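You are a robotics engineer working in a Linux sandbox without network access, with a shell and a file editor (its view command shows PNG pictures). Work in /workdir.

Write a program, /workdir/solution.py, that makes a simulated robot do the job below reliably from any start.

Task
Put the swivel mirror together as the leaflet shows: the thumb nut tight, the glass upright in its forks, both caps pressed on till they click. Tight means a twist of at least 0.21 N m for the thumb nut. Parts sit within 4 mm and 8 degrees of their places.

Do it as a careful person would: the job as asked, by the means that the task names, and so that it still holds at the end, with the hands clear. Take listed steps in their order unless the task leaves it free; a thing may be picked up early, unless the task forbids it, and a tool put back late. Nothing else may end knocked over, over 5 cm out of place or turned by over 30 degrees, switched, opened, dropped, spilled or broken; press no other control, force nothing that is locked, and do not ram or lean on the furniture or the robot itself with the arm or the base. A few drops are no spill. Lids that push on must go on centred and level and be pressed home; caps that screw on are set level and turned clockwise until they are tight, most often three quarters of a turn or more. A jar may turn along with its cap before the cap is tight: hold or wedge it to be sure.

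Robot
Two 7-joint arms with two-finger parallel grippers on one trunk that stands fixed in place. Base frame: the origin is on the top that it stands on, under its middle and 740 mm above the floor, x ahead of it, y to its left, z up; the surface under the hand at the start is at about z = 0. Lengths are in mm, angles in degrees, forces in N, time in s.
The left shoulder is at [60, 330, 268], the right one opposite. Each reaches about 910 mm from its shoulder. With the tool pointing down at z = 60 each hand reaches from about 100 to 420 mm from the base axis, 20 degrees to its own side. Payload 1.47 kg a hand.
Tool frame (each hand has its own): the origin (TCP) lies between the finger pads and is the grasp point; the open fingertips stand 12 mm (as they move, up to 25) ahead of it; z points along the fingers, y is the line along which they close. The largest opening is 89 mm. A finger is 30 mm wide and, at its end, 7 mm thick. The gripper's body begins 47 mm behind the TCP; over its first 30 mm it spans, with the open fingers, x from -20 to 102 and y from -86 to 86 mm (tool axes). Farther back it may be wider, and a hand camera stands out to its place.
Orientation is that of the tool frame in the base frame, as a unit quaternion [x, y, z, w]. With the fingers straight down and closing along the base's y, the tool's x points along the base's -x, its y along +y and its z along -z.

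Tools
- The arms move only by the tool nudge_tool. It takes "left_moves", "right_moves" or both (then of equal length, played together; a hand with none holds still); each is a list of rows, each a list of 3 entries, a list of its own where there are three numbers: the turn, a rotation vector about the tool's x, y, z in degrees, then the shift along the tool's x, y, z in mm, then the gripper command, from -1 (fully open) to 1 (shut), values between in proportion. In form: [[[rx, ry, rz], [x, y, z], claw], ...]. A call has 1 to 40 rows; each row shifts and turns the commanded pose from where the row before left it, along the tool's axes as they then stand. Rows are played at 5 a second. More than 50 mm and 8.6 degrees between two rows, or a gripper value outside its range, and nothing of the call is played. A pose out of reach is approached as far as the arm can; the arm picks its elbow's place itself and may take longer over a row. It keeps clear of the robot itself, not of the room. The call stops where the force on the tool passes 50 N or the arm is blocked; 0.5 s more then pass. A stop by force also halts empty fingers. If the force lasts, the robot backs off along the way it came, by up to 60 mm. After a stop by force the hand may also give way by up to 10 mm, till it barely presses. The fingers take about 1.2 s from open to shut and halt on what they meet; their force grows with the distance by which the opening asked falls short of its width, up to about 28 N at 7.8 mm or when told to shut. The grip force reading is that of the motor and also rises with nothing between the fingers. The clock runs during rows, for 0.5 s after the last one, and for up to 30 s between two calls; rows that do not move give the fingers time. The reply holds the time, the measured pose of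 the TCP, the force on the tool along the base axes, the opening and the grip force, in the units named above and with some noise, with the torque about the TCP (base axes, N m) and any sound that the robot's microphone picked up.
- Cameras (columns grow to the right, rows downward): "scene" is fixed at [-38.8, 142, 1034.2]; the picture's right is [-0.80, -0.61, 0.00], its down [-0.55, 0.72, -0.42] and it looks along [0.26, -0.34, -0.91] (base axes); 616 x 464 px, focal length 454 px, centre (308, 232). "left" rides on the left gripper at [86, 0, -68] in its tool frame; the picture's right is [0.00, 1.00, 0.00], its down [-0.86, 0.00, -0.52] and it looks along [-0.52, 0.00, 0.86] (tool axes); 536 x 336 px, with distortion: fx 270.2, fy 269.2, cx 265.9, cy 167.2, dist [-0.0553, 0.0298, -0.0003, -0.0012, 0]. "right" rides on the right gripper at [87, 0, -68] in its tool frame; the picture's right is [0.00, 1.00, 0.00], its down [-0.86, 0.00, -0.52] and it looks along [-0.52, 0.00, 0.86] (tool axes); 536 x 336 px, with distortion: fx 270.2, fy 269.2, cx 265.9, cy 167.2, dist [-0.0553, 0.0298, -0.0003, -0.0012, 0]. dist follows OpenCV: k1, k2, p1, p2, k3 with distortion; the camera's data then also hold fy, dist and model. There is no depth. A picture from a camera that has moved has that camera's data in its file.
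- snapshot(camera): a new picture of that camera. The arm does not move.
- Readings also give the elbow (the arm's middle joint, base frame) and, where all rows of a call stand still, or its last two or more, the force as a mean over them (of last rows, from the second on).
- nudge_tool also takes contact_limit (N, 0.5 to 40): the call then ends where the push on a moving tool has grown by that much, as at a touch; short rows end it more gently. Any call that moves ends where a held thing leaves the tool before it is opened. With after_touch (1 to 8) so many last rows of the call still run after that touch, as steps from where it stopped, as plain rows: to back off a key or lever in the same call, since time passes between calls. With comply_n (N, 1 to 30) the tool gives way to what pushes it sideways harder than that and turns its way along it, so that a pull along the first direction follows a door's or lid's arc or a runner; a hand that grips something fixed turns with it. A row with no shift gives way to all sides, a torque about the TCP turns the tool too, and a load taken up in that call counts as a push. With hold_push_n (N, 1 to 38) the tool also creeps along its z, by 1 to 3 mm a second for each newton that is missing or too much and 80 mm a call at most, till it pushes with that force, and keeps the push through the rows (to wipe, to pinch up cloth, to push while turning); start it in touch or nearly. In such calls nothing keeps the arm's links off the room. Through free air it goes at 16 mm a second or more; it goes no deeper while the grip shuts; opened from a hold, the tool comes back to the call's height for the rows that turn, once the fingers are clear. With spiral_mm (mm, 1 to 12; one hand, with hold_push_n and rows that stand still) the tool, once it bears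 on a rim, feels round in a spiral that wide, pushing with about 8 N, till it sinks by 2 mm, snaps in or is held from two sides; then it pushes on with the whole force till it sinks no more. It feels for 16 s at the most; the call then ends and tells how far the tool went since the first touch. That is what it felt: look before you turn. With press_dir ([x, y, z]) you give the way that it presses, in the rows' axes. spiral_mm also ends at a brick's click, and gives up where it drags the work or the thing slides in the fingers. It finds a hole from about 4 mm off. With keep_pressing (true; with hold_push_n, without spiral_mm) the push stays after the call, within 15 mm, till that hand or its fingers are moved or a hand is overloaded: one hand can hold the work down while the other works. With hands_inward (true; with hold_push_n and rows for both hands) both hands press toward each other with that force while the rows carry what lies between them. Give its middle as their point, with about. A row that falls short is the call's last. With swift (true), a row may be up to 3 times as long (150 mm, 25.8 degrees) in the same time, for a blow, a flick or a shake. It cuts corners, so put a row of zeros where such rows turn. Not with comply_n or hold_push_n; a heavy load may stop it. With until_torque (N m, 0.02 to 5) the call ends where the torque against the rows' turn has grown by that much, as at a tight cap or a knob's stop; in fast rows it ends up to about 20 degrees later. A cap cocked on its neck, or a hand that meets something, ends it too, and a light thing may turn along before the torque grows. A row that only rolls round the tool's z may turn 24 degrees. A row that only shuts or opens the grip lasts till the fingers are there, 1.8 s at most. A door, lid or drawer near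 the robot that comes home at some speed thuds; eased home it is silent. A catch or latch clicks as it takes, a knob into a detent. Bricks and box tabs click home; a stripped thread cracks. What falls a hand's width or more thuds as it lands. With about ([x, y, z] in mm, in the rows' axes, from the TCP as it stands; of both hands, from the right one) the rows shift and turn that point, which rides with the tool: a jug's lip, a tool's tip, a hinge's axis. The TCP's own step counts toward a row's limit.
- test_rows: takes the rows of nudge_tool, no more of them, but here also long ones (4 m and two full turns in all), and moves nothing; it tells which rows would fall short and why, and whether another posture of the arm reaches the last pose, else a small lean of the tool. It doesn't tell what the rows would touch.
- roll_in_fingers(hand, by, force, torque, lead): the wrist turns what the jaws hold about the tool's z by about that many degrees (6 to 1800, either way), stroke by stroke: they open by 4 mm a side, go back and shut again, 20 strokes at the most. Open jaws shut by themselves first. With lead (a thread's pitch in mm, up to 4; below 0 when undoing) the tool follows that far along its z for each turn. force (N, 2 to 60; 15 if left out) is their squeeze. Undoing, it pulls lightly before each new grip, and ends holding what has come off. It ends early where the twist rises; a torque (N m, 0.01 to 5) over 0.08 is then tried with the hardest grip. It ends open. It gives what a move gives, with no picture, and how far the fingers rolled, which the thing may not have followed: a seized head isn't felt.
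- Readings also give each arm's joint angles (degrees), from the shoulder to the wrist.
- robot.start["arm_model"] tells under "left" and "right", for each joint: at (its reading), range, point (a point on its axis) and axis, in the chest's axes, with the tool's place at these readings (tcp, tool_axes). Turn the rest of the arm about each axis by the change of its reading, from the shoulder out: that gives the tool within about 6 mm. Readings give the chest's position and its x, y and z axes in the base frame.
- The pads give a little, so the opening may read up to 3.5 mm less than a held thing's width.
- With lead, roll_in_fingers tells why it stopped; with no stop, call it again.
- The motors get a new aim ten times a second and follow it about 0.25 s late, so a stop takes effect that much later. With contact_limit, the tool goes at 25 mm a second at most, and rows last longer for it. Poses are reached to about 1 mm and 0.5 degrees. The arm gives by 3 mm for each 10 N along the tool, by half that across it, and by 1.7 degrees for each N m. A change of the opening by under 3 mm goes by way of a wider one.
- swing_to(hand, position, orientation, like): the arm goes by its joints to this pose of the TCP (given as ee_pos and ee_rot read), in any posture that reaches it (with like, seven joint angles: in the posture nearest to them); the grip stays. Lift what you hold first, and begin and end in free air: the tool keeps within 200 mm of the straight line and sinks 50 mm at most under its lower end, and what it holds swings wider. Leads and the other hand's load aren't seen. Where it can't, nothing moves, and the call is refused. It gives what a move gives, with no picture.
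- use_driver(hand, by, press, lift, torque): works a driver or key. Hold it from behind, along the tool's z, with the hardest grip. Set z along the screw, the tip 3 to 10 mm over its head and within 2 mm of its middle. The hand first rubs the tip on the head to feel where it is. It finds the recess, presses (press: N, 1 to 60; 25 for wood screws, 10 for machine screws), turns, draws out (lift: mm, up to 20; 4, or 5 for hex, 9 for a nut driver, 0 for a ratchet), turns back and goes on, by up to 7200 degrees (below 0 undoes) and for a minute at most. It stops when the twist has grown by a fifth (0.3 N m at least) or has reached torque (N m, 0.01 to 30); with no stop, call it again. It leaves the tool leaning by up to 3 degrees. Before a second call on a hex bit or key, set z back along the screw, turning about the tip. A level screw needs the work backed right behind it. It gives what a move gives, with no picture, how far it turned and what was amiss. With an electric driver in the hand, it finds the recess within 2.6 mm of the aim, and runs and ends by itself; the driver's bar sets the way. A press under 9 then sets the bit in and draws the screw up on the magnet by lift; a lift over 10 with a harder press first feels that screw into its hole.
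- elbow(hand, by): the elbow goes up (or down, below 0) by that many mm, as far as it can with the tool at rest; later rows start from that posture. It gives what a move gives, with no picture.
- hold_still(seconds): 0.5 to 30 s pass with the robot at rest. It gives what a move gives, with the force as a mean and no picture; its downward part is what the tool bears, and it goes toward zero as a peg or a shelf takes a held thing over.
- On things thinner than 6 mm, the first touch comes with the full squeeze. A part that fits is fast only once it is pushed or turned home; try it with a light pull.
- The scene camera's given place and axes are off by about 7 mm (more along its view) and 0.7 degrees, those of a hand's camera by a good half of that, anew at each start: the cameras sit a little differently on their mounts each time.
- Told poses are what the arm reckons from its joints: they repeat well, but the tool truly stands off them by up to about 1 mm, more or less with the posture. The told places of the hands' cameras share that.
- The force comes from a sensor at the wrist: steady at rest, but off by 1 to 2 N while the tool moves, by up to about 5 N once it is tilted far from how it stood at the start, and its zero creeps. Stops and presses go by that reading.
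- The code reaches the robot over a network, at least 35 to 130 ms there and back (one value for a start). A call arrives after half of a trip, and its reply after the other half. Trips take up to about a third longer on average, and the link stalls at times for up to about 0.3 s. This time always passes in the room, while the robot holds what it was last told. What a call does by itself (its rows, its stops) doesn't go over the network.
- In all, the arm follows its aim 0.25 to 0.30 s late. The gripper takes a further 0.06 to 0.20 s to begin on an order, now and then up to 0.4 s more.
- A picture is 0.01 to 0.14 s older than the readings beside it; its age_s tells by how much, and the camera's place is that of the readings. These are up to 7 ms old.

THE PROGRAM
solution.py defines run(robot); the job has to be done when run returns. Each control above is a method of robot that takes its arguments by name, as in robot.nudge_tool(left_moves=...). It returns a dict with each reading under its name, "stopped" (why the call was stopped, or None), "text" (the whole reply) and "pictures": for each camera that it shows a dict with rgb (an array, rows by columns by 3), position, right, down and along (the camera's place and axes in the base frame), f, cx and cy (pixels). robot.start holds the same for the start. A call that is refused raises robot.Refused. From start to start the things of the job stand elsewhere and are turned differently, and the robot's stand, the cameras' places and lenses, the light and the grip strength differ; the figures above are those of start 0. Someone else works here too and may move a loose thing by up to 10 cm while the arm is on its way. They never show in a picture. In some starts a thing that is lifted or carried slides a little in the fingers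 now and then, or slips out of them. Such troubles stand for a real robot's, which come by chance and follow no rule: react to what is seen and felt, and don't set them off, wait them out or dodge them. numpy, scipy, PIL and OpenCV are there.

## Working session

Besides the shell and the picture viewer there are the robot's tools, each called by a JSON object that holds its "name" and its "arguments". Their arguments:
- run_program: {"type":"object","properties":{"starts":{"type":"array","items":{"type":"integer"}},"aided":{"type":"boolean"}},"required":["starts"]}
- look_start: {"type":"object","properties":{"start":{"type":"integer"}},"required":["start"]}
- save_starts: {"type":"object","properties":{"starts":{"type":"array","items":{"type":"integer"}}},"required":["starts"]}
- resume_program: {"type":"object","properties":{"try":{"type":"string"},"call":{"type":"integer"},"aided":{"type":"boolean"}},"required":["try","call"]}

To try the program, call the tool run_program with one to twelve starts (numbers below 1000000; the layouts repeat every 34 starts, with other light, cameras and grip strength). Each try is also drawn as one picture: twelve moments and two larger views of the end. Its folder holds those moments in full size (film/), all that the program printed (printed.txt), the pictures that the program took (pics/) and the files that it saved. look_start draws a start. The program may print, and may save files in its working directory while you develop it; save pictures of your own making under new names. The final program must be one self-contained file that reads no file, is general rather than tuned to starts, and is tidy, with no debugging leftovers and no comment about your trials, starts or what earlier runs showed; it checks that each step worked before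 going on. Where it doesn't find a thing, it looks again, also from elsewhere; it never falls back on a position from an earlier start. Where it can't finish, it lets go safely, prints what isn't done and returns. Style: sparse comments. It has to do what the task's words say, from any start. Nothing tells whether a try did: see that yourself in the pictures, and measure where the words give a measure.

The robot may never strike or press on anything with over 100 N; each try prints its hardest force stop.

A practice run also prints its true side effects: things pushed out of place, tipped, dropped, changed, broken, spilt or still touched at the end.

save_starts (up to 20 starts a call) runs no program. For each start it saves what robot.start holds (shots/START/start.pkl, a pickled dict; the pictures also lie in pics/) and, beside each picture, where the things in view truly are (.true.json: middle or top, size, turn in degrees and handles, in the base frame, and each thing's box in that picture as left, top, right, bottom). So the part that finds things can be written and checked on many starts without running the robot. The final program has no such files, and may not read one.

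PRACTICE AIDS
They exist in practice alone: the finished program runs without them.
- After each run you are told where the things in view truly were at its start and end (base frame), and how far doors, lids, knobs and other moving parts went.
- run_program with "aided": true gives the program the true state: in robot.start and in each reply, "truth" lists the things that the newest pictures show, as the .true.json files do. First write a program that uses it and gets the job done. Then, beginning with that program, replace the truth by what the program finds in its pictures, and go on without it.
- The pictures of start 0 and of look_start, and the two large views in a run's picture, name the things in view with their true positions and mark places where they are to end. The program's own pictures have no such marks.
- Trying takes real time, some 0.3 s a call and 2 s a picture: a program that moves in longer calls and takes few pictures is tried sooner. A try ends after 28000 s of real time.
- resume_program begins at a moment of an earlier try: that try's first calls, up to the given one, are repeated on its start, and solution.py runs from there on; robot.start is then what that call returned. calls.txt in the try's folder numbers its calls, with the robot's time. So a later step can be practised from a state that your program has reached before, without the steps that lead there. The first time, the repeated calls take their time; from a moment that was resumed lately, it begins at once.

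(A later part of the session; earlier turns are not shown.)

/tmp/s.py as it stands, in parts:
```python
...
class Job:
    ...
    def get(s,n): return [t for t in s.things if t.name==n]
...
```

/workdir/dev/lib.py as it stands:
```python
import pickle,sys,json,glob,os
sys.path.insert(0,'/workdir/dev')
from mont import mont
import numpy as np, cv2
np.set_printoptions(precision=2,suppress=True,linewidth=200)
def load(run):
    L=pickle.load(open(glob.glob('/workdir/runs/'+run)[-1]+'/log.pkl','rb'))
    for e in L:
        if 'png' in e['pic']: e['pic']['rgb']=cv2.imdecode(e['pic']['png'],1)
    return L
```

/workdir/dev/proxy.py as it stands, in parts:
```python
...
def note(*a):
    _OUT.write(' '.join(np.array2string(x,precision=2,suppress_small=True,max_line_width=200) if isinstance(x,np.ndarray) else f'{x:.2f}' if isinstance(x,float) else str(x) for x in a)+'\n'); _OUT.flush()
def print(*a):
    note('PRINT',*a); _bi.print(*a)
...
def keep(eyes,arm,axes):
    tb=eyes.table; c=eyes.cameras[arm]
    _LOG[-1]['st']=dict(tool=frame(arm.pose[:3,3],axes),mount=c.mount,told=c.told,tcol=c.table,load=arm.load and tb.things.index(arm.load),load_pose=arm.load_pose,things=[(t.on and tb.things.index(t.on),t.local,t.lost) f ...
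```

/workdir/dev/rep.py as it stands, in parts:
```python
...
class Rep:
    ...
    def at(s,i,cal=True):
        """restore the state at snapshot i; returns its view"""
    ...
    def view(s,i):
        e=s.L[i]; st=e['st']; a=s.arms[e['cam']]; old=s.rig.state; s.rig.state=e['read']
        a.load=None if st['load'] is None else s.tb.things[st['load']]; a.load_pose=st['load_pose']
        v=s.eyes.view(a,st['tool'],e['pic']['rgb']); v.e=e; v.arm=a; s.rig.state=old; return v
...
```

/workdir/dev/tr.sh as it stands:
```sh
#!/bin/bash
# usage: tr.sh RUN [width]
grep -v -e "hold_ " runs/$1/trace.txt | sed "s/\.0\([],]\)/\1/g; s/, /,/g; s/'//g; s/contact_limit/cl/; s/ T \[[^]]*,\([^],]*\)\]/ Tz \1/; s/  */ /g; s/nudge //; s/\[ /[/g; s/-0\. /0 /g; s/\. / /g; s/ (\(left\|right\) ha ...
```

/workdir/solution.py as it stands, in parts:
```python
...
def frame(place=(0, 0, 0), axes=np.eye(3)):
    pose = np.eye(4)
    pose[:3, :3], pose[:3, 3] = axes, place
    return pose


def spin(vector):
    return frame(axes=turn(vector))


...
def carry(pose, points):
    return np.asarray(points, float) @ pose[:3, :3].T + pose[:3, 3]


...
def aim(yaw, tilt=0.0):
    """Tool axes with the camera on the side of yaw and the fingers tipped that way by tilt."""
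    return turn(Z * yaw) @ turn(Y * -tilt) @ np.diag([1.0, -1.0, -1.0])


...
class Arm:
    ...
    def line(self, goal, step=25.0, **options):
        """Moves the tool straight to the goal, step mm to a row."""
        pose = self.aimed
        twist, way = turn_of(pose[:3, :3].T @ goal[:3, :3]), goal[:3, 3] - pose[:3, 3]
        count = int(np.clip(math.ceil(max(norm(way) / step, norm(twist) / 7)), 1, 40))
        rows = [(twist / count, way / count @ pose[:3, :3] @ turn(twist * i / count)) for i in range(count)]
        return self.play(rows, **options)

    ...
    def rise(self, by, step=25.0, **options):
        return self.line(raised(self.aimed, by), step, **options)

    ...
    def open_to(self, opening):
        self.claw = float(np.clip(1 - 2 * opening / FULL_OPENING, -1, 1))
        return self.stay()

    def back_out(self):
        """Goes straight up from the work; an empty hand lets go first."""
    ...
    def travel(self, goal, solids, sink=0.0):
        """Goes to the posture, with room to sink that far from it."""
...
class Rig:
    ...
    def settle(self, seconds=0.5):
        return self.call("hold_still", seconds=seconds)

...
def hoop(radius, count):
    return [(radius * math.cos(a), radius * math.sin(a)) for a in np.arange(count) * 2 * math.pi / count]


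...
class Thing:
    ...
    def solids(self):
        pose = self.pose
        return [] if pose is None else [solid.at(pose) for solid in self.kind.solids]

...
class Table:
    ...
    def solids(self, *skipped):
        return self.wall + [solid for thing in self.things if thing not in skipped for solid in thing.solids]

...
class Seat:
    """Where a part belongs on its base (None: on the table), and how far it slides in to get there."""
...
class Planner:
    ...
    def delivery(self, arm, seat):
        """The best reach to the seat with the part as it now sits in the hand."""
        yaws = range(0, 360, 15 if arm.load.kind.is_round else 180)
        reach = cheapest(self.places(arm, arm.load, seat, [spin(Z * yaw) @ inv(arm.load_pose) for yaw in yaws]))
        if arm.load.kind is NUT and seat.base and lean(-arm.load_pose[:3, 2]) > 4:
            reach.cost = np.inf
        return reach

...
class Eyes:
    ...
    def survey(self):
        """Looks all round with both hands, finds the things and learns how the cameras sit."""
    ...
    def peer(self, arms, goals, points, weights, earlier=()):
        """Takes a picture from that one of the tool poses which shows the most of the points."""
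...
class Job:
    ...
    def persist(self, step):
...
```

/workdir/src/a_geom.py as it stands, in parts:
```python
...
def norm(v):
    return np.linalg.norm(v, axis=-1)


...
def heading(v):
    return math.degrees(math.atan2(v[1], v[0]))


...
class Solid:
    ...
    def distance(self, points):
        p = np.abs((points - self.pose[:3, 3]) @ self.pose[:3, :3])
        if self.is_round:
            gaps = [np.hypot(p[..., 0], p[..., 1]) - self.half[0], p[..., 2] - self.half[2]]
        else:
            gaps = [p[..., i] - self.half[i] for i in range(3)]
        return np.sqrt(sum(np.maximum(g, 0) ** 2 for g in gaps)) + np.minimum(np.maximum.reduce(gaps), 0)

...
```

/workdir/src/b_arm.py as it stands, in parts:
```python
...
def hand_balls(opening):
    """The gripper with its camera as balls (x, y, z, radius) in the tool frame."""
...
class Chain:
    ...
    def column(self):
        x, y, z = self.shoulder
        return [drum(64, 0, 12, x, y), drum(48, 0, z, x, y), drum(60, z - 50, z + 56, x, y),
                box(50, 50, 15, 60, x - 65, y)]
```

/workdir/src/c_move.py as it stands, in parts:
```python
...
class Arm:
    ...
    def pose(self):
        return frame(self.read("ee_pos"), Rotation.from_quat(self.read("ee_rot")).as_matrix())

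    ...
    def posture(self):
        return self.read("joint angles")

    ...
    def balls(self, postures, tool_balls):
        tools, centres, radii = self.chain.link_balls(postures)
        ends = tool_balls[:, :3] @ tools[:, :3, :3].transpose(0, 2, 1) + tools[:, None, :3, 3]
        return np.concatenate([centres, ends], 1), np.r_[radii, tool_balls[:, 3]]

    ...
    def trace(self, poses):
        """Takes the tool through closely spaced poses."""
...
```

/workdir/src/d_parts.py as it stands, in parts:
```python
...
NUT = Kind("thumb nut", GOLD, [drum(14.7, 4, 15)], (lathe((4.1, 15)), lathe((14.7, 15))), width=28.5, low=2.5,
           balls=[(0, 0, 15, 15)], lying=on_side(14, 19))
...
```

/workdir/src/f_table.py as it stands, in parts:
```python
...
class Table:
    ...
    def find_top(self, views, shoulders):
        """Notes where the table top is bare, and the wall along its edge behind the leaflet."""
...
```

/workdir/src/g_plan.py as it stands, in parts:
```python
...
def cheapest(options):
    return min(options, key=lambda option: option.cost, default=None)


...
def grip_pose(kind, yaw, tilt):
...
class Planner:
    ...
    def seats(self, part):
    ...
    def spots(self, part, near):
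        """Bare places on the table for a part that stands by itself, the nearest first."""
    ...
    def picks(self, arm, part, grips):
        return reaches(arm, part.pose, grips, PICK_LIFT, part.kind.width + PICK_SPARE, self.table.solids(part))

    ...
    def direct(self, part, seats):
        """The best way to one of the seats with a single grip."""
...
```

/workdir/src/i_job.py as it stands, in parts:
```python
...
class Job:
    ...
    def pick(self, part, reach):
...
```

View /workdir/view/m.png

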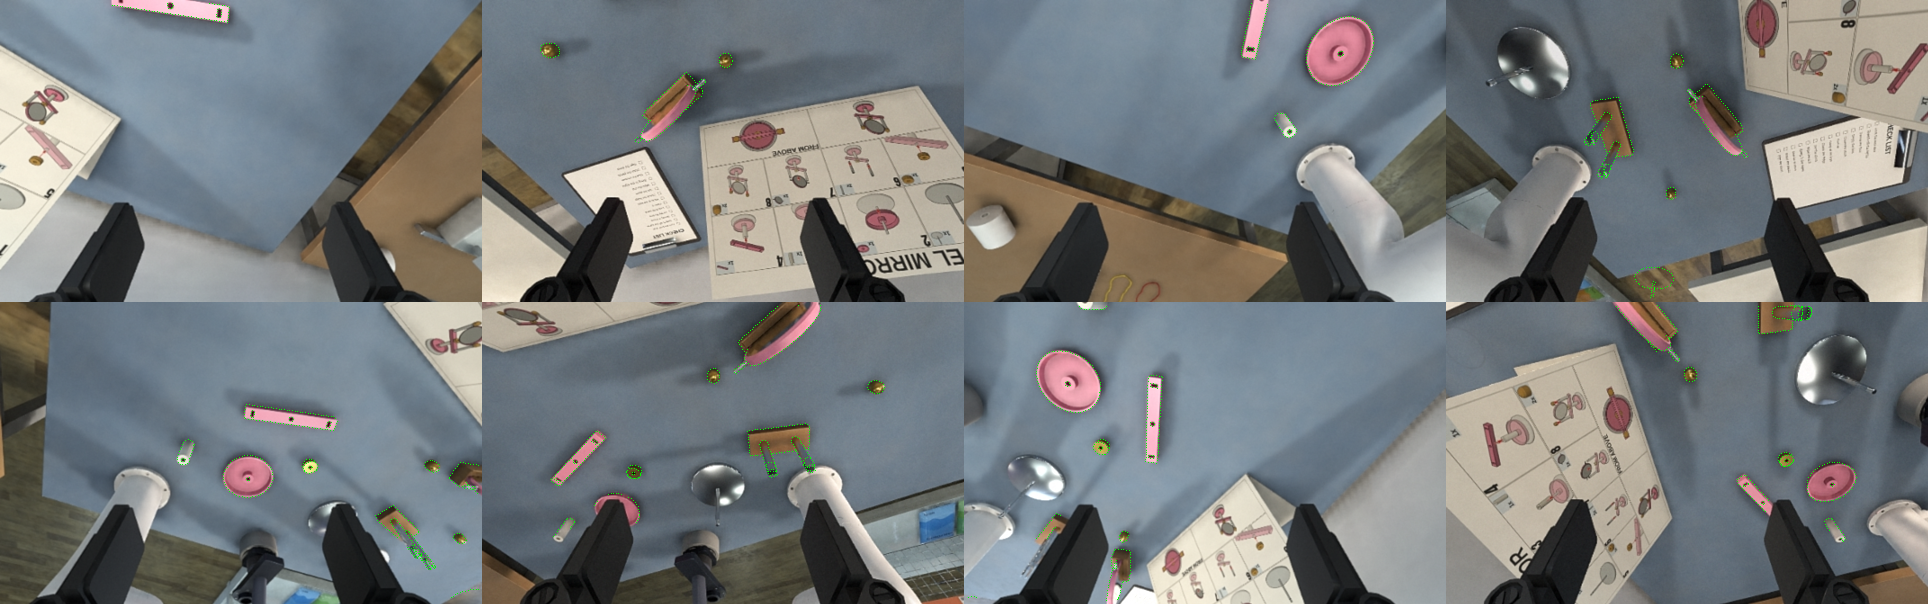

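```bash
cd /workdir && grep -h "slide" runs/016_*/trace.txt | grep -v "^#" | head -5; diff <(cat src/[a-i]_*.py dev/proxy.py) runs/016_start118/solution.py | head -60; dev/tr.sh 016_start121 220 | grep -A22 "PLAN thumb" | head -50
```

```text
  slide dish q 1.08 1.08 [-0.15 -0.   -0.  ] 0.00
  slide sleeve q 1.08 1.08 [ 0.14 -0.    0.  ] -0.00
  slide cross bar q 1.02 1.02 [-0.02 -0.    0.  ] 0.00
  slide thumb nut q 0.96 0.96 [ 0.07 -0.   -0.  ] -0.00
  slide thumb nut q 1.07 1.07 [-0.05  0.    0.  ] 0.00
PLAN thumb nut left 20.02 tilt 42.00 seat [370 570 0.]
#138 258/523 l reach_for/open_to/stay [280.4,170.9,181.8] F [0.3,0.1,-0.5] Tz -0.02 op 48.50 
#139 262/527 swing l travel/follow/swing dq 0 q [35,-52,-47,169,-6,86,-131] [151.1,266.8,139.9] F [0.9,-0.4,-0.8] Tz -0.1 op 48.50 
#140 swing_to REFUSED it found no way there; nothing moved {hand: left,position: [151.1505819352934,266.60159502983987,89.97764542149883],like: [38.271270961792915,-42.908318465702415,-54.38870844253113,172.5477289995533
#141 263/528 l follow/swing/trace [152.2,266,113.4] F [0.7,-0.5,-0.8] Tz -0.12 op 48.50 left hand out of reach,approached as far as the arm can: row 2 (row 2: the arm would meet the robots body; short by 19.0 mm and 0.0 
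PRINT the left arm was held up on its way: None
PLAN thumb nut left 21.52 tilt 55.00 seat [340 -130 0.]
#142 276/550 l reach_for/open_to/stay [152.2,266.1,113.4] F [0.8,-0.8,-1] Tz -0.14 op 48.50 
#143 282/555 swing l travel/follow/swing dq 1 q [40,-38,56,165,-1,86,140] [143.4,255.7,138.1] F [0.4,-0.1,0.5] Tz 0.08 op 48.50 
#144 swing_to REFUSED it found no way there; nothing moved {hand: left,position: [142.94037810623811,255.60577211857492,88.2462546029256],like: [31.73357711534262,-25.062792253132105,65.16329354347963,166.85568692550663,
#145 283/556 l follow/swing/trace [145.6,255.6,111.5] F [0.2,0,0.8] Tz 0.06 op 48.50 left hand out of reach,approached as far as the arm can: row 2 (row 2: the arm would meet the robots body; short by 18.0 mm and 0.0 deg
PRINT the left arm was held up on its way: None
PLAN thumb nut left 21.91 tilt 42.00 seat [370 570 0.]
#146 295/575 l reach_for/open_to/stay [145.5,255.6,111.6] F [0.1,0.1,0.8] Tz 0.04 op 48.50 
#147 299/579 swing l travel/follow/swing dq 1 q [29,-43,1,133,0,90,-8] [284.9,200,350.1] F [-0.1,-0.1,-0.3] Tz -0.03 op 48.50 
#148 swing_to REFUSED it found no way there; nothing moved {hand: left,position: [151.15945800466187,266.60441222293025,89.95767871342875],like: [2.388436328892056,-29.208777355831664,-9.262635487346712,172.2780367091579
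#149 304/583 l follow/swing/trace [164.5,268.1,99.3] F [0.7,-0.4,-1] Tz -0.1 op 48.50 left hand out of reach,approached as far as the arm can: row 19 (row 19: the arm would meet the robots body; short by 10.0 mm and 4.0 
PRINT the left arm was held up on its way: None
PLAN thumb nut left 23.02 tilt 42.00 seat [370 570 0.]
#150 316/602 l reach_for/open_to/stay [164.8,268.1,99.4] F [0.6,-0.3,-0.8] Tz -0.09 op 48.50 
#151 swing_to REFUSED it found no way there; nothing moved {hand: left,position: [151.1505819352934,266.60159502983987,89.97764542149883],like: [38.271270961792915,-42.908318465702415,-54.38870844253113,172.5477289995533
#152 317/603 l follow/swing/trace [164.8,268.1,99.5] F [0.6,-0.3,-0.9] Tz -0.09 op 48.50 left hand out of reach,approached as far as the arm can: row 1 (row 1: the arm would meet the robots body; short by 16.0 mm and 6.0
PRINT the left arm was held up on its way: None
PLAN thumb nut left 24.52 tilt 55.00 seat [340 -130 0.]
#153 329/622 l reach_for/open_to/stay [164.8,268.1,99.4] F [0.5,-0.3,-1] Tz -0.08 op 48.50 
#154 336/626 swing l travel/follow/swing dq 1 q [40,-39,56,165,-1,86,140] [143.2,255.8,138.5] F [0.1,0.2,0.5] Tz 0.04 op 48.50 
#155 swing_to REFUSED it found no way there; nothing moved {hand: left,position: [142.94037810623811,255.60577211857492,88.2462546029256],like: [31.73357711534262,-25.062792253132105,65.16329354347963,166.85568692550663,
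#156 337/627 l follow/swing/trace [146.1,255.8,110.1] F [0,0.1,0.3] Tz 0.02 op 48.50 left hand out of reach,approached as far as the arm can: row 2 (row 2: the arm would meet the robots body; short by 18.0 mm and 0.0 deg
PRINT the left arm was held up on its way: None
PLAN thumb nut left 24.91 tilt 42.00 seat [370 570 0.]
#157 349/645 l reach_for/open_to/stay [146.1,255.8,110.2] F [0.1,0,0.5] Tz 0.03 op 48.50 
#158 353/648 swing l travel/follow/swing dq 1 q [29,-42,0,132,0,90,-8] [285.3,200.2,350.8] F [0,0.1,-0.7] Tz 0 op 48.50 
#159 swing_to REFUSED it found no way there; nothing moved {hand: left,position: [151.15945800466187,266.60441222293025,89.95767871342875],like: [2.388436328892056,-29.208777355831664,-9.262635487346712,172.2780367091579
#160 357/651 l follow/swing/trace [163.8,268.2,99.3] F [0.4,-0.5,-1] Tz -0.09 op 48.50 left hand out of reach,approached as far as the arm can: row 19 (row 19: the arm would meet the robots body; short by 10.0 mm and 4.0
PRINT the left arm was held up on its way: None
PLAN thumb nut left 25.33 tilt 42.00 seat [370 570 0.]
#161 369/668 l reach_for/open_to/stay [164.1,268.3,99.5] F [0.5,-0.6,-1] Tz -0.1 op 48.50 
#162 373/671 swing l travel/follow/swing dq 2 q [58,-42,2,132,1,90,15] [190.1,105.1,350.7] F [0.2,0,-0.4] Tz -0.02 op 48.50 
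#163 swing_to REFUSED it found no way there; nothing moved {hand: left,position: [144.78063472239083,259.32012893387525,89.95263563023707],like: [76.43802408921607,-32.62710371933749,10.470408600563724,174.47979310313818
#164 377/675 l follow/swing/trace [144.1,241.8,101.9] F [0.1,0.2,0.5] Tz 0.02 op 48.50 left hand out of reach,approached as far as the arm can: row 18 (row 18: the arm would meet the robots body; short by 3.0 mm and 1.0 
PRINT the left arm was held up on its way: None
PLAN thumb nut left 26.02 tilt 42.00 seat [370 570 0.]
#165 390/694 l reach_for/open_to/stay [144,241.5,102.1] F [0.1,0.1,0.5] Tz 0.01 op 48.50 
#166 swing_to REFUSED it found no way there; nothing moved {hand: left,position: [151.1505819352934,266.60159502983987,89.97764542149883],like: [38.271270961792915,-42.908318465702415,-54.38870844253113,172.5477289995533
#167 397/701 l follow/swing/trace [158.3,260.3,99] F [0.6,0,-0.9] Tz -0.06 op 48.50 left hand out of reach,approached as far as the arm can: row 33 (row 33: the arm would meet the robots body; short by 2.0 mm and 6.0 deg
PRINT the left arm was held up on its way: None
#168 398/702 swing l travel/follow/swing dq 1 q [49,-60,-42,166,-10,89,-80] [158.3,260.5,159.4] F [0.9,-0.5,-0.9] Tz -0.1 op 48.50 
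PRINT Not done: fit the thumb nut; tighten the thumb nut; fit the post; fit the post; fit the glass; fit the cap; fit the cap; set the glass upright
real 701.74
```

```bash
cd /workdir && grep -h "  slide" runs/016_*/trace.txt | awk '{print}' | python3 -c "
import sys,re
for l in sys.stdin:
    m=re.search(r'slide (.*) q (\S+) (\S+) \[(.*)\] (.*)',l); v=[float(x) for x in m[4].split()]; d=sum(x*x for x in v)**.5
    if d>0.6 or float(m[2])<0.75: print(l.strip())"; grep -e "found" -e PRINT -e DONE -e PLAN runs/016_start121/trace.txt | head -30;  grep -h "REFUSED" runs/016_start121/trace.txt | head -1; cat dev/starts.txt | head -40
```

```text
slide cap q 1.00 1.00 [ 0.47  0.   -0.41] 0.22
slide post q 0.73 0.73 [-0.36 -0.   -0.  ] 0.00
slide cap q 0.95 0.97 [ 0.52  0.   -0.66] 0.22
slide post q 0.66 0.66 [-0.16  0.    0.  ] 0.00
slide cap q 0.94 0.97 [ 0.71 -0.   -0.94] 0.27
slide post q 0.62 0.62 [ 0.48 -0.    0.  ] -0.00
slide post q 0.61 0.61 [ 0.86 -0.   -0.  ] 0.00
slide cap q 0.97 1.00 [ 0.63 -0.   -0.68] 0.46
slide cap q 0.90 0.92 [ 0.53 -0.   -0.68] 0.41
slide post q 0.51 0.51 [-0.07  0.    0.  ] -0.00
slide post q 0.50 0.50 [-0.23 -0.   -0.  ] 0.00
slide cross bar q 0.63 0.63 [-0.03  0.   -0.  ] -0.00
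slide post q 0.69 0.69 [-0.28 -0.   -0.  ] 0.00
slide glass q 0.64 0.64 [-0.01  0.   -0.  ] -0.00
slide post q 0.63 0.63 [ 0.1 -0.  -0. ] 0.00
slide post q 0.55 0.55 [ 0.37  0.   -0.  ] 0.00
slide cap q 0.92 0.95 [ 0.69  0.   -0.64] 0.27
found glass holder 1.68 next 0.73 [530.95 -27.24  -0.  ] 117.10
found cross bar 0.94 next 0.66 [224.08 572.35   0.  ] -142.67
found dish 0.93 next 0 [381.25 420.84   0.  ] 71.06
found post holder 0.85 next 0.73 [220.96   0.81   0.  ] 87.55
found glass holder 1.70 next 0.74 [531.74 -28.21  -0.  ] 117.16
found thumb nut 0.96 next 0.73 [146.13 265.26   0.  ] -176.20
found cross bar 0.95 next 0 [224.33 574.63  -0.  ] -141.20
found dish 0.94 next 0 [381.26 420.91   0.  ] 70.77
found sleeve 0.92 next 0 [272.86 416.17   0.  ] 102.71
found foot 0.89 next 0 [281.92 169.36   0.  ] -165.55
found post holder 0.88 next 0.74 [221.78  -0.23   0.  ] 87.59
found leaflet 0.87 next 0 [606.62 320.75  -0.  ] -81.25
found cap 0.87 next 0.79 [417.75 -28.17   0.  ] 81.17
found cap 0.79 next 0.87 [350.49  11.58   0.  ] 60.06
DONE find the parts
PLAN dish right 5.56 tilt 42.00 seat [280.79 170.71  18.  ]
DONE fit the dish
PLAN sleeve left 4.76 tilt 0.00 seat [281.11 171.19  36.14]
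DONE fit the sleeve
PLAN cross bar left 5.37 tilt 0.00 seat [281.06 171.14  96.11]
DONE fit the cross bar
PLAN thumb nut left 20.02 tilt 42.00 seat [370. 570.   0.]
#140 swing_to REFUSED it found no way there; nothing moved {'hand': 'left', 'position': [151.1505819352934, 266.60159502983987, 89.97764542149883], 'like': [38.271270961792915, -42.908318465702415, -54.38870844253113, 172.54772899955333, -9.78960668944752, 73.49171621126011, -136.28699101680937], 'orientation': [-0.27135999098183616, 0.8932727354009663, -0.1041653198089849, -0.34289526335705595]}
PRINT the left arm was held up on its way: None
PLAN thumb nut left 21.52 tilt 55.00 seat [ 340. -130.    0.]
#144 swing_to REFUSED it found no way there; nothing moved {'hand': 'left', 'position': [142.94037810623811, 255.60577211857492, 88.2462546029256], 'like': [31.73357711534262, -25.062792253132105, 65.16329354347963, 166.85568692550663, -3.383391600100884, 74.03121251580914, 150.2788908008788], 'orientation': [0.7530931516205539, 0.4686886542060349, 0.39199091705873207, -0.24397698937443152]}
PRINT the left arm was held up on its way: None
PLAN thumb nut left 21.91 tilt 42.00 seat [370. 570.   0.]
#148 swing_to REFUSED it found no way there; nothing moved {'hand': 'left', 'position': [151.15945800466187, 266.60441222293025, 89.95767871342875], 'like': [2.388436328892056, -29.208777355831664, -9.262635487346712, 172.2780367091579, 15.381506519178533, 74.77124836781518, -159.58250967556862], 'orientation': [-0.27139270457691866, 0.8932722807937286, -0.10413799780278174, -0.3428788556934115]}
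PRINT the left arm was held up on its way: None
#140 swing_to REFUSED it found no way there; nothing moved {'hand': 'left', 'position': [151.1505819352934, 266.60159502983987, 89.97764542149883], 'like': [38.271270961792915, -42.908318465702415, -54.38870844253113, 172.54772899955333, -9.78960668944752, 73.49171621126011, -136.28699101680937], 'orientation': [-0.27135999098183616, 0.8932727354009663, -0.1041653198089849, -0.34289526335705595]}
== 0 [454.0, -88.4, 300.3] [385.2, -512.0, 319.0] [ -38.8  142.  1034.2] [ 0.2562 -0.3366 -0.9061] [-0.1, 0.1, 267.9]
    clipboard [580, -630, 9] [228, 320, 18] -96 0 
    cross bar [378, -70, 8] [176, 22, 16] -124 0 
    fork post [207, -341, 61] [16, 16, 115] -97 0 
    leaflet [604, -66, 133] [420, 193, 265] -86 0 
    mirror foot [203, -139, 62] [124, 124, 124] -161 0 
    mirror holder [348, -440, 15] [108, 44, 30] -83 0 
    post cap [206, -263, 11] [23, 23, 22] 102 0 
    post cap [415, -367, 11] [23, 23, 22] -47 0 
    post holder [203, -373, 9] [120, 50, 18] -97 0 
    round mirror [348, -440, 64] [166, 14, 120] -83 1 
    stem sleeve [77, -95, 30] [22, 22, 60] 19 0 
    thumb nut [190, 263, 8] [30, 30, 15] 33 0 
    trinket dish [308, 195, 9] [108, 108, 18] 119 0 
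== 1 [440.0, 143.2, 254.9] [426.2, -180.9, 281.1] [1156.9 -891.3  971.8] [-0.5509  0.5478 -0.6297] [0.1, -0.0, 267.9]
    cross bar [293, 34, 8] [176, 22, 16] 67 0 
    fork post [657, 30, 61] [16, 16, 115] -31 0 
    fork post [712, -3, 61] [16, 16, 115] -31 0 
    leaflet [425, 320, 133] [420, 193, 265] -5 0 
    mirror foot [470, -102, 62] [124, 124, 124] 56 0 
    mirror holder [613, 135, 15] [108, 44, 30] 9 0 
    post cap [591, -170, 11] [23, 23, 22] -58 0 
    post cap [870, -37, 11] [23, 23, 22] 178 0 
    post holder [685, 13, 9] [120, 50, 18] -31 0 
    round mirror [612, 135, 64] [166, 14, 120] 9 1 
    stem sleeve [145, -207, 30] [22, 22, 60] 164 0 
    thumb nut [103, 43, 8] [30, 30, 15] -14 0 
    trinket dish [255, -143, 9] [108, 108, 18] 87 0 
== 2 [405.1, 223.9, 267.3] [455.5, -83.3, 244.3] [ 189.2 -811.5  432. ] [ 0.1619  0.9114 -0.3783] [-0.0, -0.2, 268.0]
    clipboard [630, -380, 9] [228, 320, 18] -96 0 
    cross bar [462, 365, 8] [176, 22, 16] 90 0 
    fork post [232, -3, 61] [16, 16, 115] -115 0 
    fork post [260, 54, 61] [16, 16, 115] -115 0 
    leaflet [655, 147, 133] [420, 193, 265] -86 0 
    mirror foot [451, 133, 62] [124, 124, 124] 77 0 
    mirror holder [480, -66, 15] [108, 44, 30] -62 0 
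    post cap [113, -171, 11] [23, 23, 22] -48 0 
    post cap [297, -321, 11] [23, 23, 22] 141 0 
    post holder [246, 25, 9] [120, 50, 18] -115 0 
    round mirror [480, -65, 64] [166, 14, 120] -62 1 
```

View /workdir/runs/016_start121/film.png

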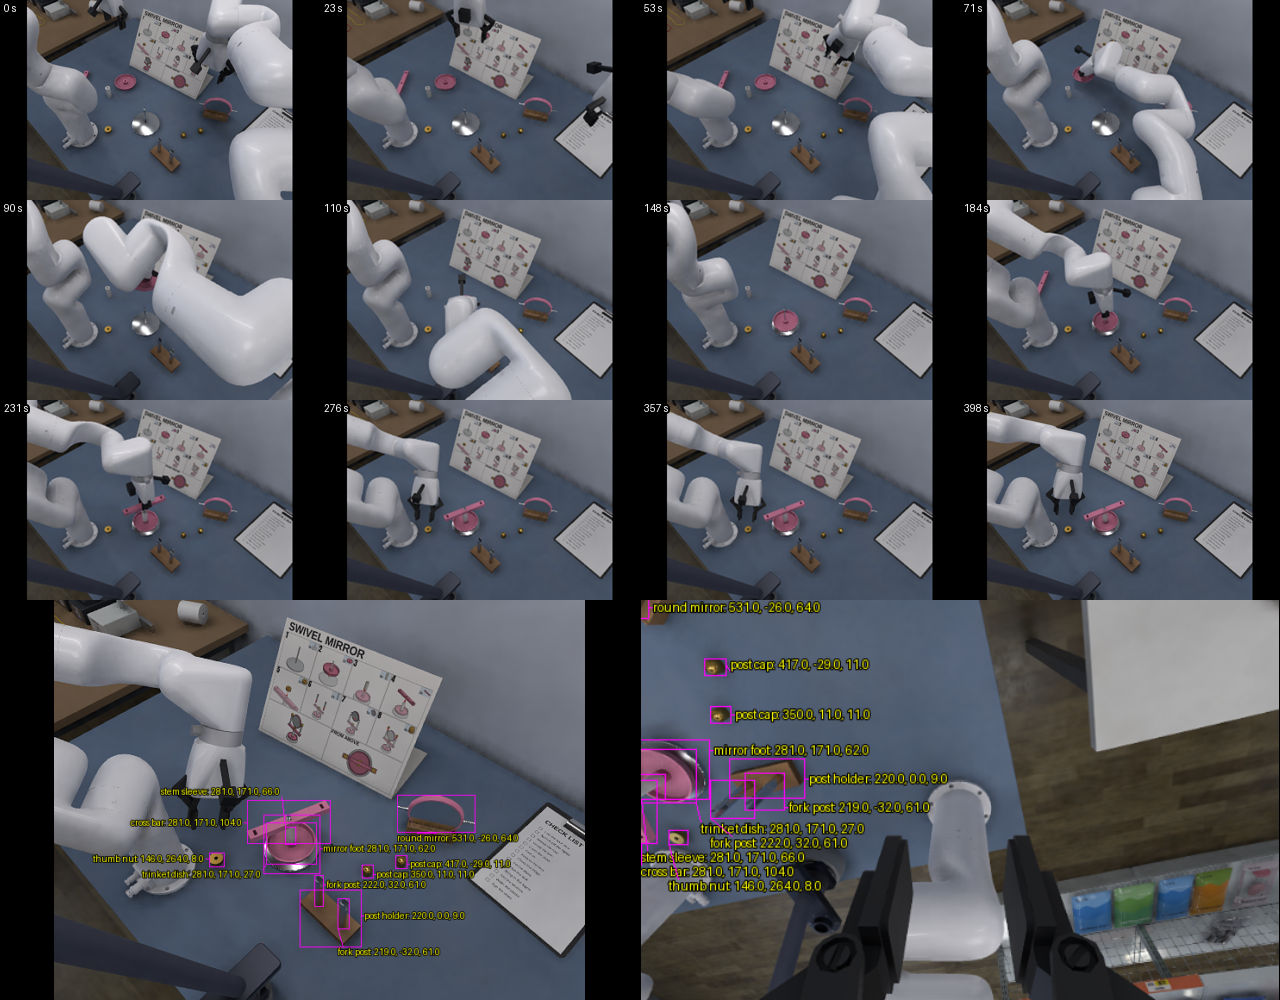

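```bash
cd /workdir && cat > /tmp/a.py <<'E'
import sys; sys.path.insert(0,'/workdir/dev')
from rep import *
r=Rep('016_start121'); n=len(r.L)-1; r.at(n); tb=r.tb; P=r.j.planner
views=[r.view(i) for i in range(1,9)]; r.at(n)
tb.find_top(views,np.array([a.chain.shoulder for a in r.rig.arms]))
print(tb.bar.pose[:3,3],heading(tb.bar.pose[:3,0]))
for arm in r.rig.arms:
  for tilt in NUT.tilts:
    grips=[grip_pose(NUT,y,tilt) for y in NUT.yaws]
    p=P.picks(arm,tb.nut,grips); b=cheapest(p); print(arm.name,tilt,round(b.cost,1),NUT.yaws[p.index(b)],b.posture.round())
for s in P.spots(tb.nut,(tb.nut.pose+P.seats(tb.nut)[0].pose)[:3,3]/2):
    f=P.direct(tb.nut,[s]); print(s.pose[:3,3],f.cost,f.pick and f.pick.arm.name)
# self gap data
import re
arm=r.arms['left']
def selfgap(arm,q):
    c,ra=arm.balls(q,hand_balls(48))
    g=np.linalg.norm(c[0,9:,None]-c[0,None,:7],axis=-1)-ra[9:,None]-ra[:7]; g[:3,4:]=99; g[:,6]=99; i=np.unravel_index(g.argmin(),g.shape)
    col=np.array([s.distance(c[0,9:])-ra[9:] for s in arm.chain.column()]); j=np.unravel_index(col.argmin(),col.shape)
    return round(g.min()),(int(i[0])+9,int(i[1])),round(col.min()),(int(j[0]),int(j[1])+9)
seen=set()
for f in sorted(glob.glob('runs/01[456]_*/trace.txt')):
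    for l in open(f):
        m=re.search(r"REFUSED.*'hand': '(\w+)'.*'like': (\[.*?\])",l)
        k='REF'
        if not m: m=re.search(r"swing (\w) .* q (\[.*?\])",l); k='ok '
        if m:
            q=np.array(eval(m[2]),float); a=r.arms['left' if m[1][0]=='l' else 'right']; s=selfgap(a,q)
            key=(k,tuple((q/4).round()))
            if (s[0]<35 or s[2]<30) and key not in seen: seen.add(key); print(k,f[5:17],q.round(),s)
E
OMP_NUM_THREADS=1 python3 /tmp/a.py
```

```text
[280.82 170.8   95.92] 159.99999999859492
left 0 inf 0 [0. 0. 0. 0. 0. 0. 0.]
left 15 inf 0 [0. 0. 0. 0. 0. 0. 0.]
left 30 inf 0 [0. 0. 0. 0. 0. 0. 0.]
left 42 5.1 30 [  38.  -43.  -54.  173.  -10.   73. -136.]
left 55 5.4 30 [  53.  -24.  -69.  164.    2.   75. -152.]
left -15 inf 0 [0. 0. 0. 0. 0. 0. 0.]
left -32 inf 0 [0. 0. 0. 0. 0. 0. 0.]
right 0 inf 0 [0. 0. 0. 0. 0. 0. 0.]
right 15 inf 0 [0. 0. 0. 0. 0. 0. 0.]
right 30 inf 0 [0. 0. 0. 0. 0. 0. 0.]
right 42 inf 0 [0. 0. 0. 0. 0. 0. 0.]
right 55 inf 0 [0. 0. 0. 0. 0. 0. 0.]
right -15 inf 0 [0. 0. 0. 0. 0. 0. 0.]
right -32 inf 0 [0. 0. 0. 0. 0. 0. 0.]
[ 90. 140.   0.] 11.404788908980903 left
[240. 330.   0.] 10.995123705820813 left
[400. 290.   0.] 10.810279047595976 left
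[ 10. 190.   0.] 11.072256332736155 left
[440. 200.   0.] 10.740338275970704 left
[ 340. -130.    0.] 10.585793595531715 left
[ 110. -140.    0.] 10.640975344259445 left
[370. 570.   0.] 10.488335648915584 left
[ 210. -180.    0.] 10.587451097621436 left
[430. 100.   0.] 10.687092939221358 left
[ 70. 630.   0.] 10.921717593258741 left
[ 300. -220.    0.] 10.58439182476133 left
ok  014_start107 [ 54. -37. -38. 172. -52.   2.  21.] (45, (14, 0), 25, (2, 13))
ok  014_start107 [ 53. -37. -38. 171. -58.   2.  26.] (47, (14, 0), 26, (2, 13))
ok  015_start105 [ -16.  -46.   -8.  166.   11.   85. -149.] (25, (57, 1), 39, (2, 57))
ok  015_start106 [ -53.  -46.   -6.  166.   12.   85. -149.] (24, (57, 1), 41, (2, 57))
ok  015_start108 [-16. -44.  -2. 165.   3.  91.   7.] (31, (60, 0), 27, (2, 60))
ok  015_start108 [-15. -48.  -2. 158.   3. 101.   8.] (43, (60, 0), 25, (2, 38))
ok  015_start113 [ 54. -45.  16. 175. -27.  11.  49.] (29, (14, 1), 27, (2, 13))
ok  015_start114 [ 40. -37.  34. 170.   6.  70. 149.] (42, (57, 0), 24, (2, 57))
REF 015_start114 [ 11. -31.  51. 168.  21.  66. 157.] (37, (12, 3), 26, (1, 57))
ok  015_start114 [  98.  -34.  -56.  167.  -25.   68. -155.] (52, (57, 0), 26, (1, 57))
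ok  016_start114 [ 41. -37.  34. 170.   8.  70. 150.] (40, (57, 0), 20, (2, 57))
ok  016_start116 [-24. -27.  27. 172. -46.  44. 129.] (21, (14, 1), 26, (2, 13))
ok  016_start116 [  49.  -39.  -42.  175.    5.   68. -137.] (51, (12, 4), 29, (1, 33))
ok  016_start116 [  46.  -50.  -36.  172.    6.   80. -130.] (48, (34, 0), 26, (2, 34))
ok  016_start121 [  35.  -52.  -47.  169.   -6.   86. -131.] (27, (57, 0), 21, (1, 52))
REF 016_start121 [  38.  -43.  -54.  173.  -10.   73. -136.] (41, (57, 0), 22, (1, 52))
ok  016_start121 [ 40. -38.  56. 165.  -1.  86. 140.] (37, (57, 0), 22, (1, 33))
REF 016_start121 [ 32. -25.  65. 167.  -3.  74. 150.] (28, (13, 2), 22, (1, 33))
REF 016_start121 [   2.  -29.   -9.  172.   15.   75. -160.] (23, (57, 1), 22, (1, 52))
REF 016_start121 [ 76. -33.  10. 174. -16.  75. 157.] (42, (57, 0), 14, (1, 33))
ok  016_start121 [ 49. -60. -42. 166. -10.  89. -80.] (27, (53, 0), 15, (2, 52))
REF 016_start122 [-76. -35.   0. 172.  -1.  75.  -2.] (44, (60, 0), 24, (2, 60))
```

```bash
cd /workdir && for r in 015_start105 015_start110 015_start112 016_start114 016_start120; do echo == $r; dev/tr.sh $r 150 | grep -B7 "slipped out" | grep -v -e SNAP -e "^ " | cut -c1-150; done; cat dev/t17.py | head -30
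```

```text
== 015_start105
#151 264/741 r grip/open_to/stay [458,61.1,28.2] F [0.1,0.1,-0.1] Tz 0.01 op 29.50 
#154 267/752 r back_out/rise/line [458,61.3,89.5] F [0.1,0.2,-0.8] Tz 0 op 29.50 
#155 268/754 swing r travel/follow/swing dq 0 q [42,22,2,103,-1,55,-4] [458.2,61.3,140.1] F [0.1,0.4,-0.8] Tz 0 op 29.50 
#156 270/757 swing r travel/follow/swing dq 0 q [12,-16,0,142,1,55,32] [420,-253.6,181.7] F [0.2,0.5,-0.4] Tz 0.01 op 0.00 heard: thud
PRINT the thumb nut slipped out of the right hand
== 015_start110
#125 206/632 l pick/reach_for/line {cl: 5} [416.5,304.6,27.6] F [-0.5,0.3,0.1] Tz 0.01 op 48.40 
#126 208/635 l grip/open_to/stay [416.4,304.6,27.6] F [-0.4,0.3,0.3] Tz 0.01 op 29.50 
#129 211/642 l back_out/rise/line [416,304.3,85.9] F [-0.4,0.4,0.3] Tz 0 op 0.00 STOP row 7: the held thing left the tool
PRINT the thumb nut slipped out of the left hand
--
#289 402/1089 l deliver/start_nut/stroke {until_torque: 0.12,comply_n: 1.5} [191.6,-86.7,162.7] F [-0.2,0,0.2] Tz -0.01 op 27.20 
#290 405/1094 l start_nut/resists/line {cl: 3} [192,-87.2,166.6] F [-0.1,0,-0.6] Tz 0 op 27.20 
#291 406/1096 l start_nut/resists/line [191.9,-86.9,162.6] F [-0.2,0.3,1] Tz 0.01 op 27.20 
PRINT the thumb nut didnt take the thread
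#292 407/1098 l back_out/rise/line [191.5,-86.8,191.7] F [-0.2,-0.1,-0.5] Tz 0 op 27.20 
#293 411/1104 swing l travel/follow/swing dq 71 q [72,3,2,118,-6,66,-26] [202.4,-95.9,196.9] F [0.6,0.3,0.4] Tz 0.01 op 0.00 STOP stopped: the held th
PRINT the thumb nut slipped out of the left hand
== 015_start112
#35 50/151 l pick/reach_for/line {cl: 5} [303.3,-53.4,35.3] F [-0.3,0.3,-0.2] Tz 0.03 op 44.50 
#36 51/156 l grip/open_to/stay [303.4,-53.4,35.3] F [-0.3,0.1,-0.4] Tz 0.05 op 23.50 
#39 54/164 l back_out/rise/line [302.6,-53.5,93.9] F [-0.7,0.1,-0.1] Tz 0.08 op 0.00 STOP row 6: the held thing left the tool
PRINT the dish slipped out of the left hand
== 016_start114
#123 219/429 r pick/reach_for/line {cl: 5} [143.8,-221.7,54.9] F [-0.6,-0.2,-0.3] Tz 0.04 op 48.50 
#126 221/432 r pick/reach_for/line {cl: 5} [143.9,-221.8,29.9] F [-0.5,-0.3,-0.3] Tz 0.05 op 48.50 
#127 223/435 r grip/open_to/stay [143.9,-221.9,29.8] F [-0.6,-0.3,-0.3] Tz 0.05 op 27.60 
#130 226/441 r back_out/rise/line [143.9,-222.2,90.9] F [-0.8,-0.5,-0.3] Tz 0.05 op 4.10 
PRINT the thumb nut slipped out of the right hand
== 016_start120
#103 184/363 r pick/reach_for/line {cl: 5} [449.9,99.9,52.9] F [0.3,0,0.1] Tz 0.01 op 41.90 
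#106 187/368 r pick/reach_for/line {cl: 5} [450,100.1,26.4] F [-0.1,-0.1,-0.4] Tz 0 op 41.90 
#107 189/371 r grip/open_to/stay [450,100.1,26.5] F [-0.1,0,-0.4] Tz 0.01 op 22.10 
#110 192/378 r back_out/rise/line [450,99.7,87.9] F [0,0.2,-0.3] Tz 0 op 0.00 
PRINT the cross bar slipped out of the right hand
# slide following: as recorded, and with the belief raised as if it had slid
from rep import *
import collections
QUIET[0]=True; rg=np.random.default_rng(0); D=collections.defaultdict(list)
for d in sorted(glob.glob('runs/'+sys.argv[1])):
    r=Rep(d[5:])
    for i,e in enumerate(r.L):
        if not e: continue
        if e['tag'].endswith('note_grip'):
            v=r.at(i); a=v.arm; r.eyes.look=lambda arm:v; r.eyes.note_grip(a); lp,bias=a.load_pose,a.load_bias
        elif e['tag'].endswith('measure_seat'):
            v=r.at(i); a=v.arm; a.load_pose,a.load_bias=lp,bias; t0=time.time(); r.eyes.follow_slide(a,v); p=a.load_pose; t1=time.time()-t0
            sh=(p-lp)[:3,3]; pit=turn_of(p[:3,:3]@lp[:3,:3].T)[1]
            if norm(sh)>1.5: print(d[-3:],i,a.load.name,sh,round(pit,1))
            s=rg.uniform(2,12); P=pad_pose(v.opening); a.load_pose=frame(s*v.tool[2,:3])@P@spin(Y*rg.uniform(-2,2))@inv(P)@p; r.eyes.follow_slide(a,v); err=v.tool[:3,:3]@(a.load_pose-p)[:3,3]
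            D[a.load.name].append((norm(sh),norm(err[:2]),abs(err[2]),t1)); lp=p
for k,v in D.items(): print(k,len(v),np.percentile(v,[50,90,100],0).T.round(1).tolist())
```

```bash
cd /workdir && cp solution.py dev/solution_016.py && cat > dev/drop.py <<'E'

def run(robot):
    job=Job(robot); tb,eyes,pl,rig=job.table,job.eyes,job.planner,job.rig
    rg=np.random.default_rng(int(abs(robot.start['left_ee_pos'][1])*10))
    eyes.survey()
    N={'foot':'mirror foot','dish':'trinket dish','sleeve':'stem sleeve','post':'fork post','glass':'round mirror','cap':'post cap'}
    def viewpoints(target):
        eye=eyes.cameras[rig.arms[0]].mount
        return [frame(target,aim(yaw,tilt))@frame(-carry(eye,(0,-0.15*far,far))) for yaw,tilt,far in product(range(0,360,30),(0,25,50),(250,300))]
    built=rg.random()<0.6
    if built:
        for p in tb.dish,tb.sleeve: job.persist(partial(job.fit,p))
    known=[]
    for part in [tb.nut,tb.caps[0],tb.bar,tb.caps[1]]+([] if built else [tb.sleeve,tb.dish])+[tb.posts[0]]:
        try:
            for a in rig.arms: a.back_out()
            seats=[Seat(tb.foot,frame(Z*110),14)]
            plan=pl.direct(part,seats)
            near=plan.pick is not None and rg.random()<0.5
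            if plan.pick is None: plan=pl.direct(part,pl.spots(part,part.pose[:3,3])[:2] or seats)
            if plan.pick is None: continue
            arm=plan.pick.arm; job.pick(part,plan.pick)
            if near:
                reach=pl.delivery(arm,seats[0]); arm.travel(reach.posture,tb.solids())
                a=rg.uniform(0,6.3); d=rg.uniform(20,70)+(40 if part is tb.dish else 0)
                arm.line(frame((d*math.cos(a),d*math.sin(a),0))@arm.aimed)
            else:
                arm.rise(rg.uniform(1,90)); arm.line(arm.aimed@spin([rg.uniform(-15,15),rg.uniform(-15,15),0]))
            at=(arm.pose@arm.load_pose)[:3,3]; arm.load=None; arm.open_to(part.kind.width+6); rig.settle(4); arm.open_to(89)
            o=robot.snapshot(camera=arm.name); keep(eyes,arm,arm.pose[:3,:3])
            others=[t.pose[:3,3] for t in tb.parts if t.kind is part.kind and t.pose is not None]+[k for n,k in known if n is part.kind]
            tr=[t for t in o['truth'] if t['name']==N.get(part.name,part.name) and all(norm((np.array(t['centre'])-k)[:2])>8 for k in others)]
            note('DROP',part.name,'near' if near else 'free',at,[(t['centre'],t['yaw'],t.get('tilt')) for t in tr])
            if not tr: continue
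            c=np.array(tr[0]['centre'],float); known.append((part.kind,c))
            if c[2]<0: continue
            views=[]; pts=c+np.array([(x,y,22) for x,y in hoop(15,8)])
            for _ in range(3): views+=eyes.peer(rig.arms,viewpoints(c),pts,np.ones(8),views)
            note('VIEWS',part.name,len(_LOG)-len(views)+1,len(_LOG))
        except Trouble as e:
            print(e)
            for a in rig.arms:
                if a.load: a.load=None; a.open_to(80)
            for t in tb.things:
                if t.lost: t.pose=None
E
cat src/[a-i]_*.py dev/drop.py dev/proxy.py > solution.py; python3 -m py_compile solution.py
```

```text
(no output)
```

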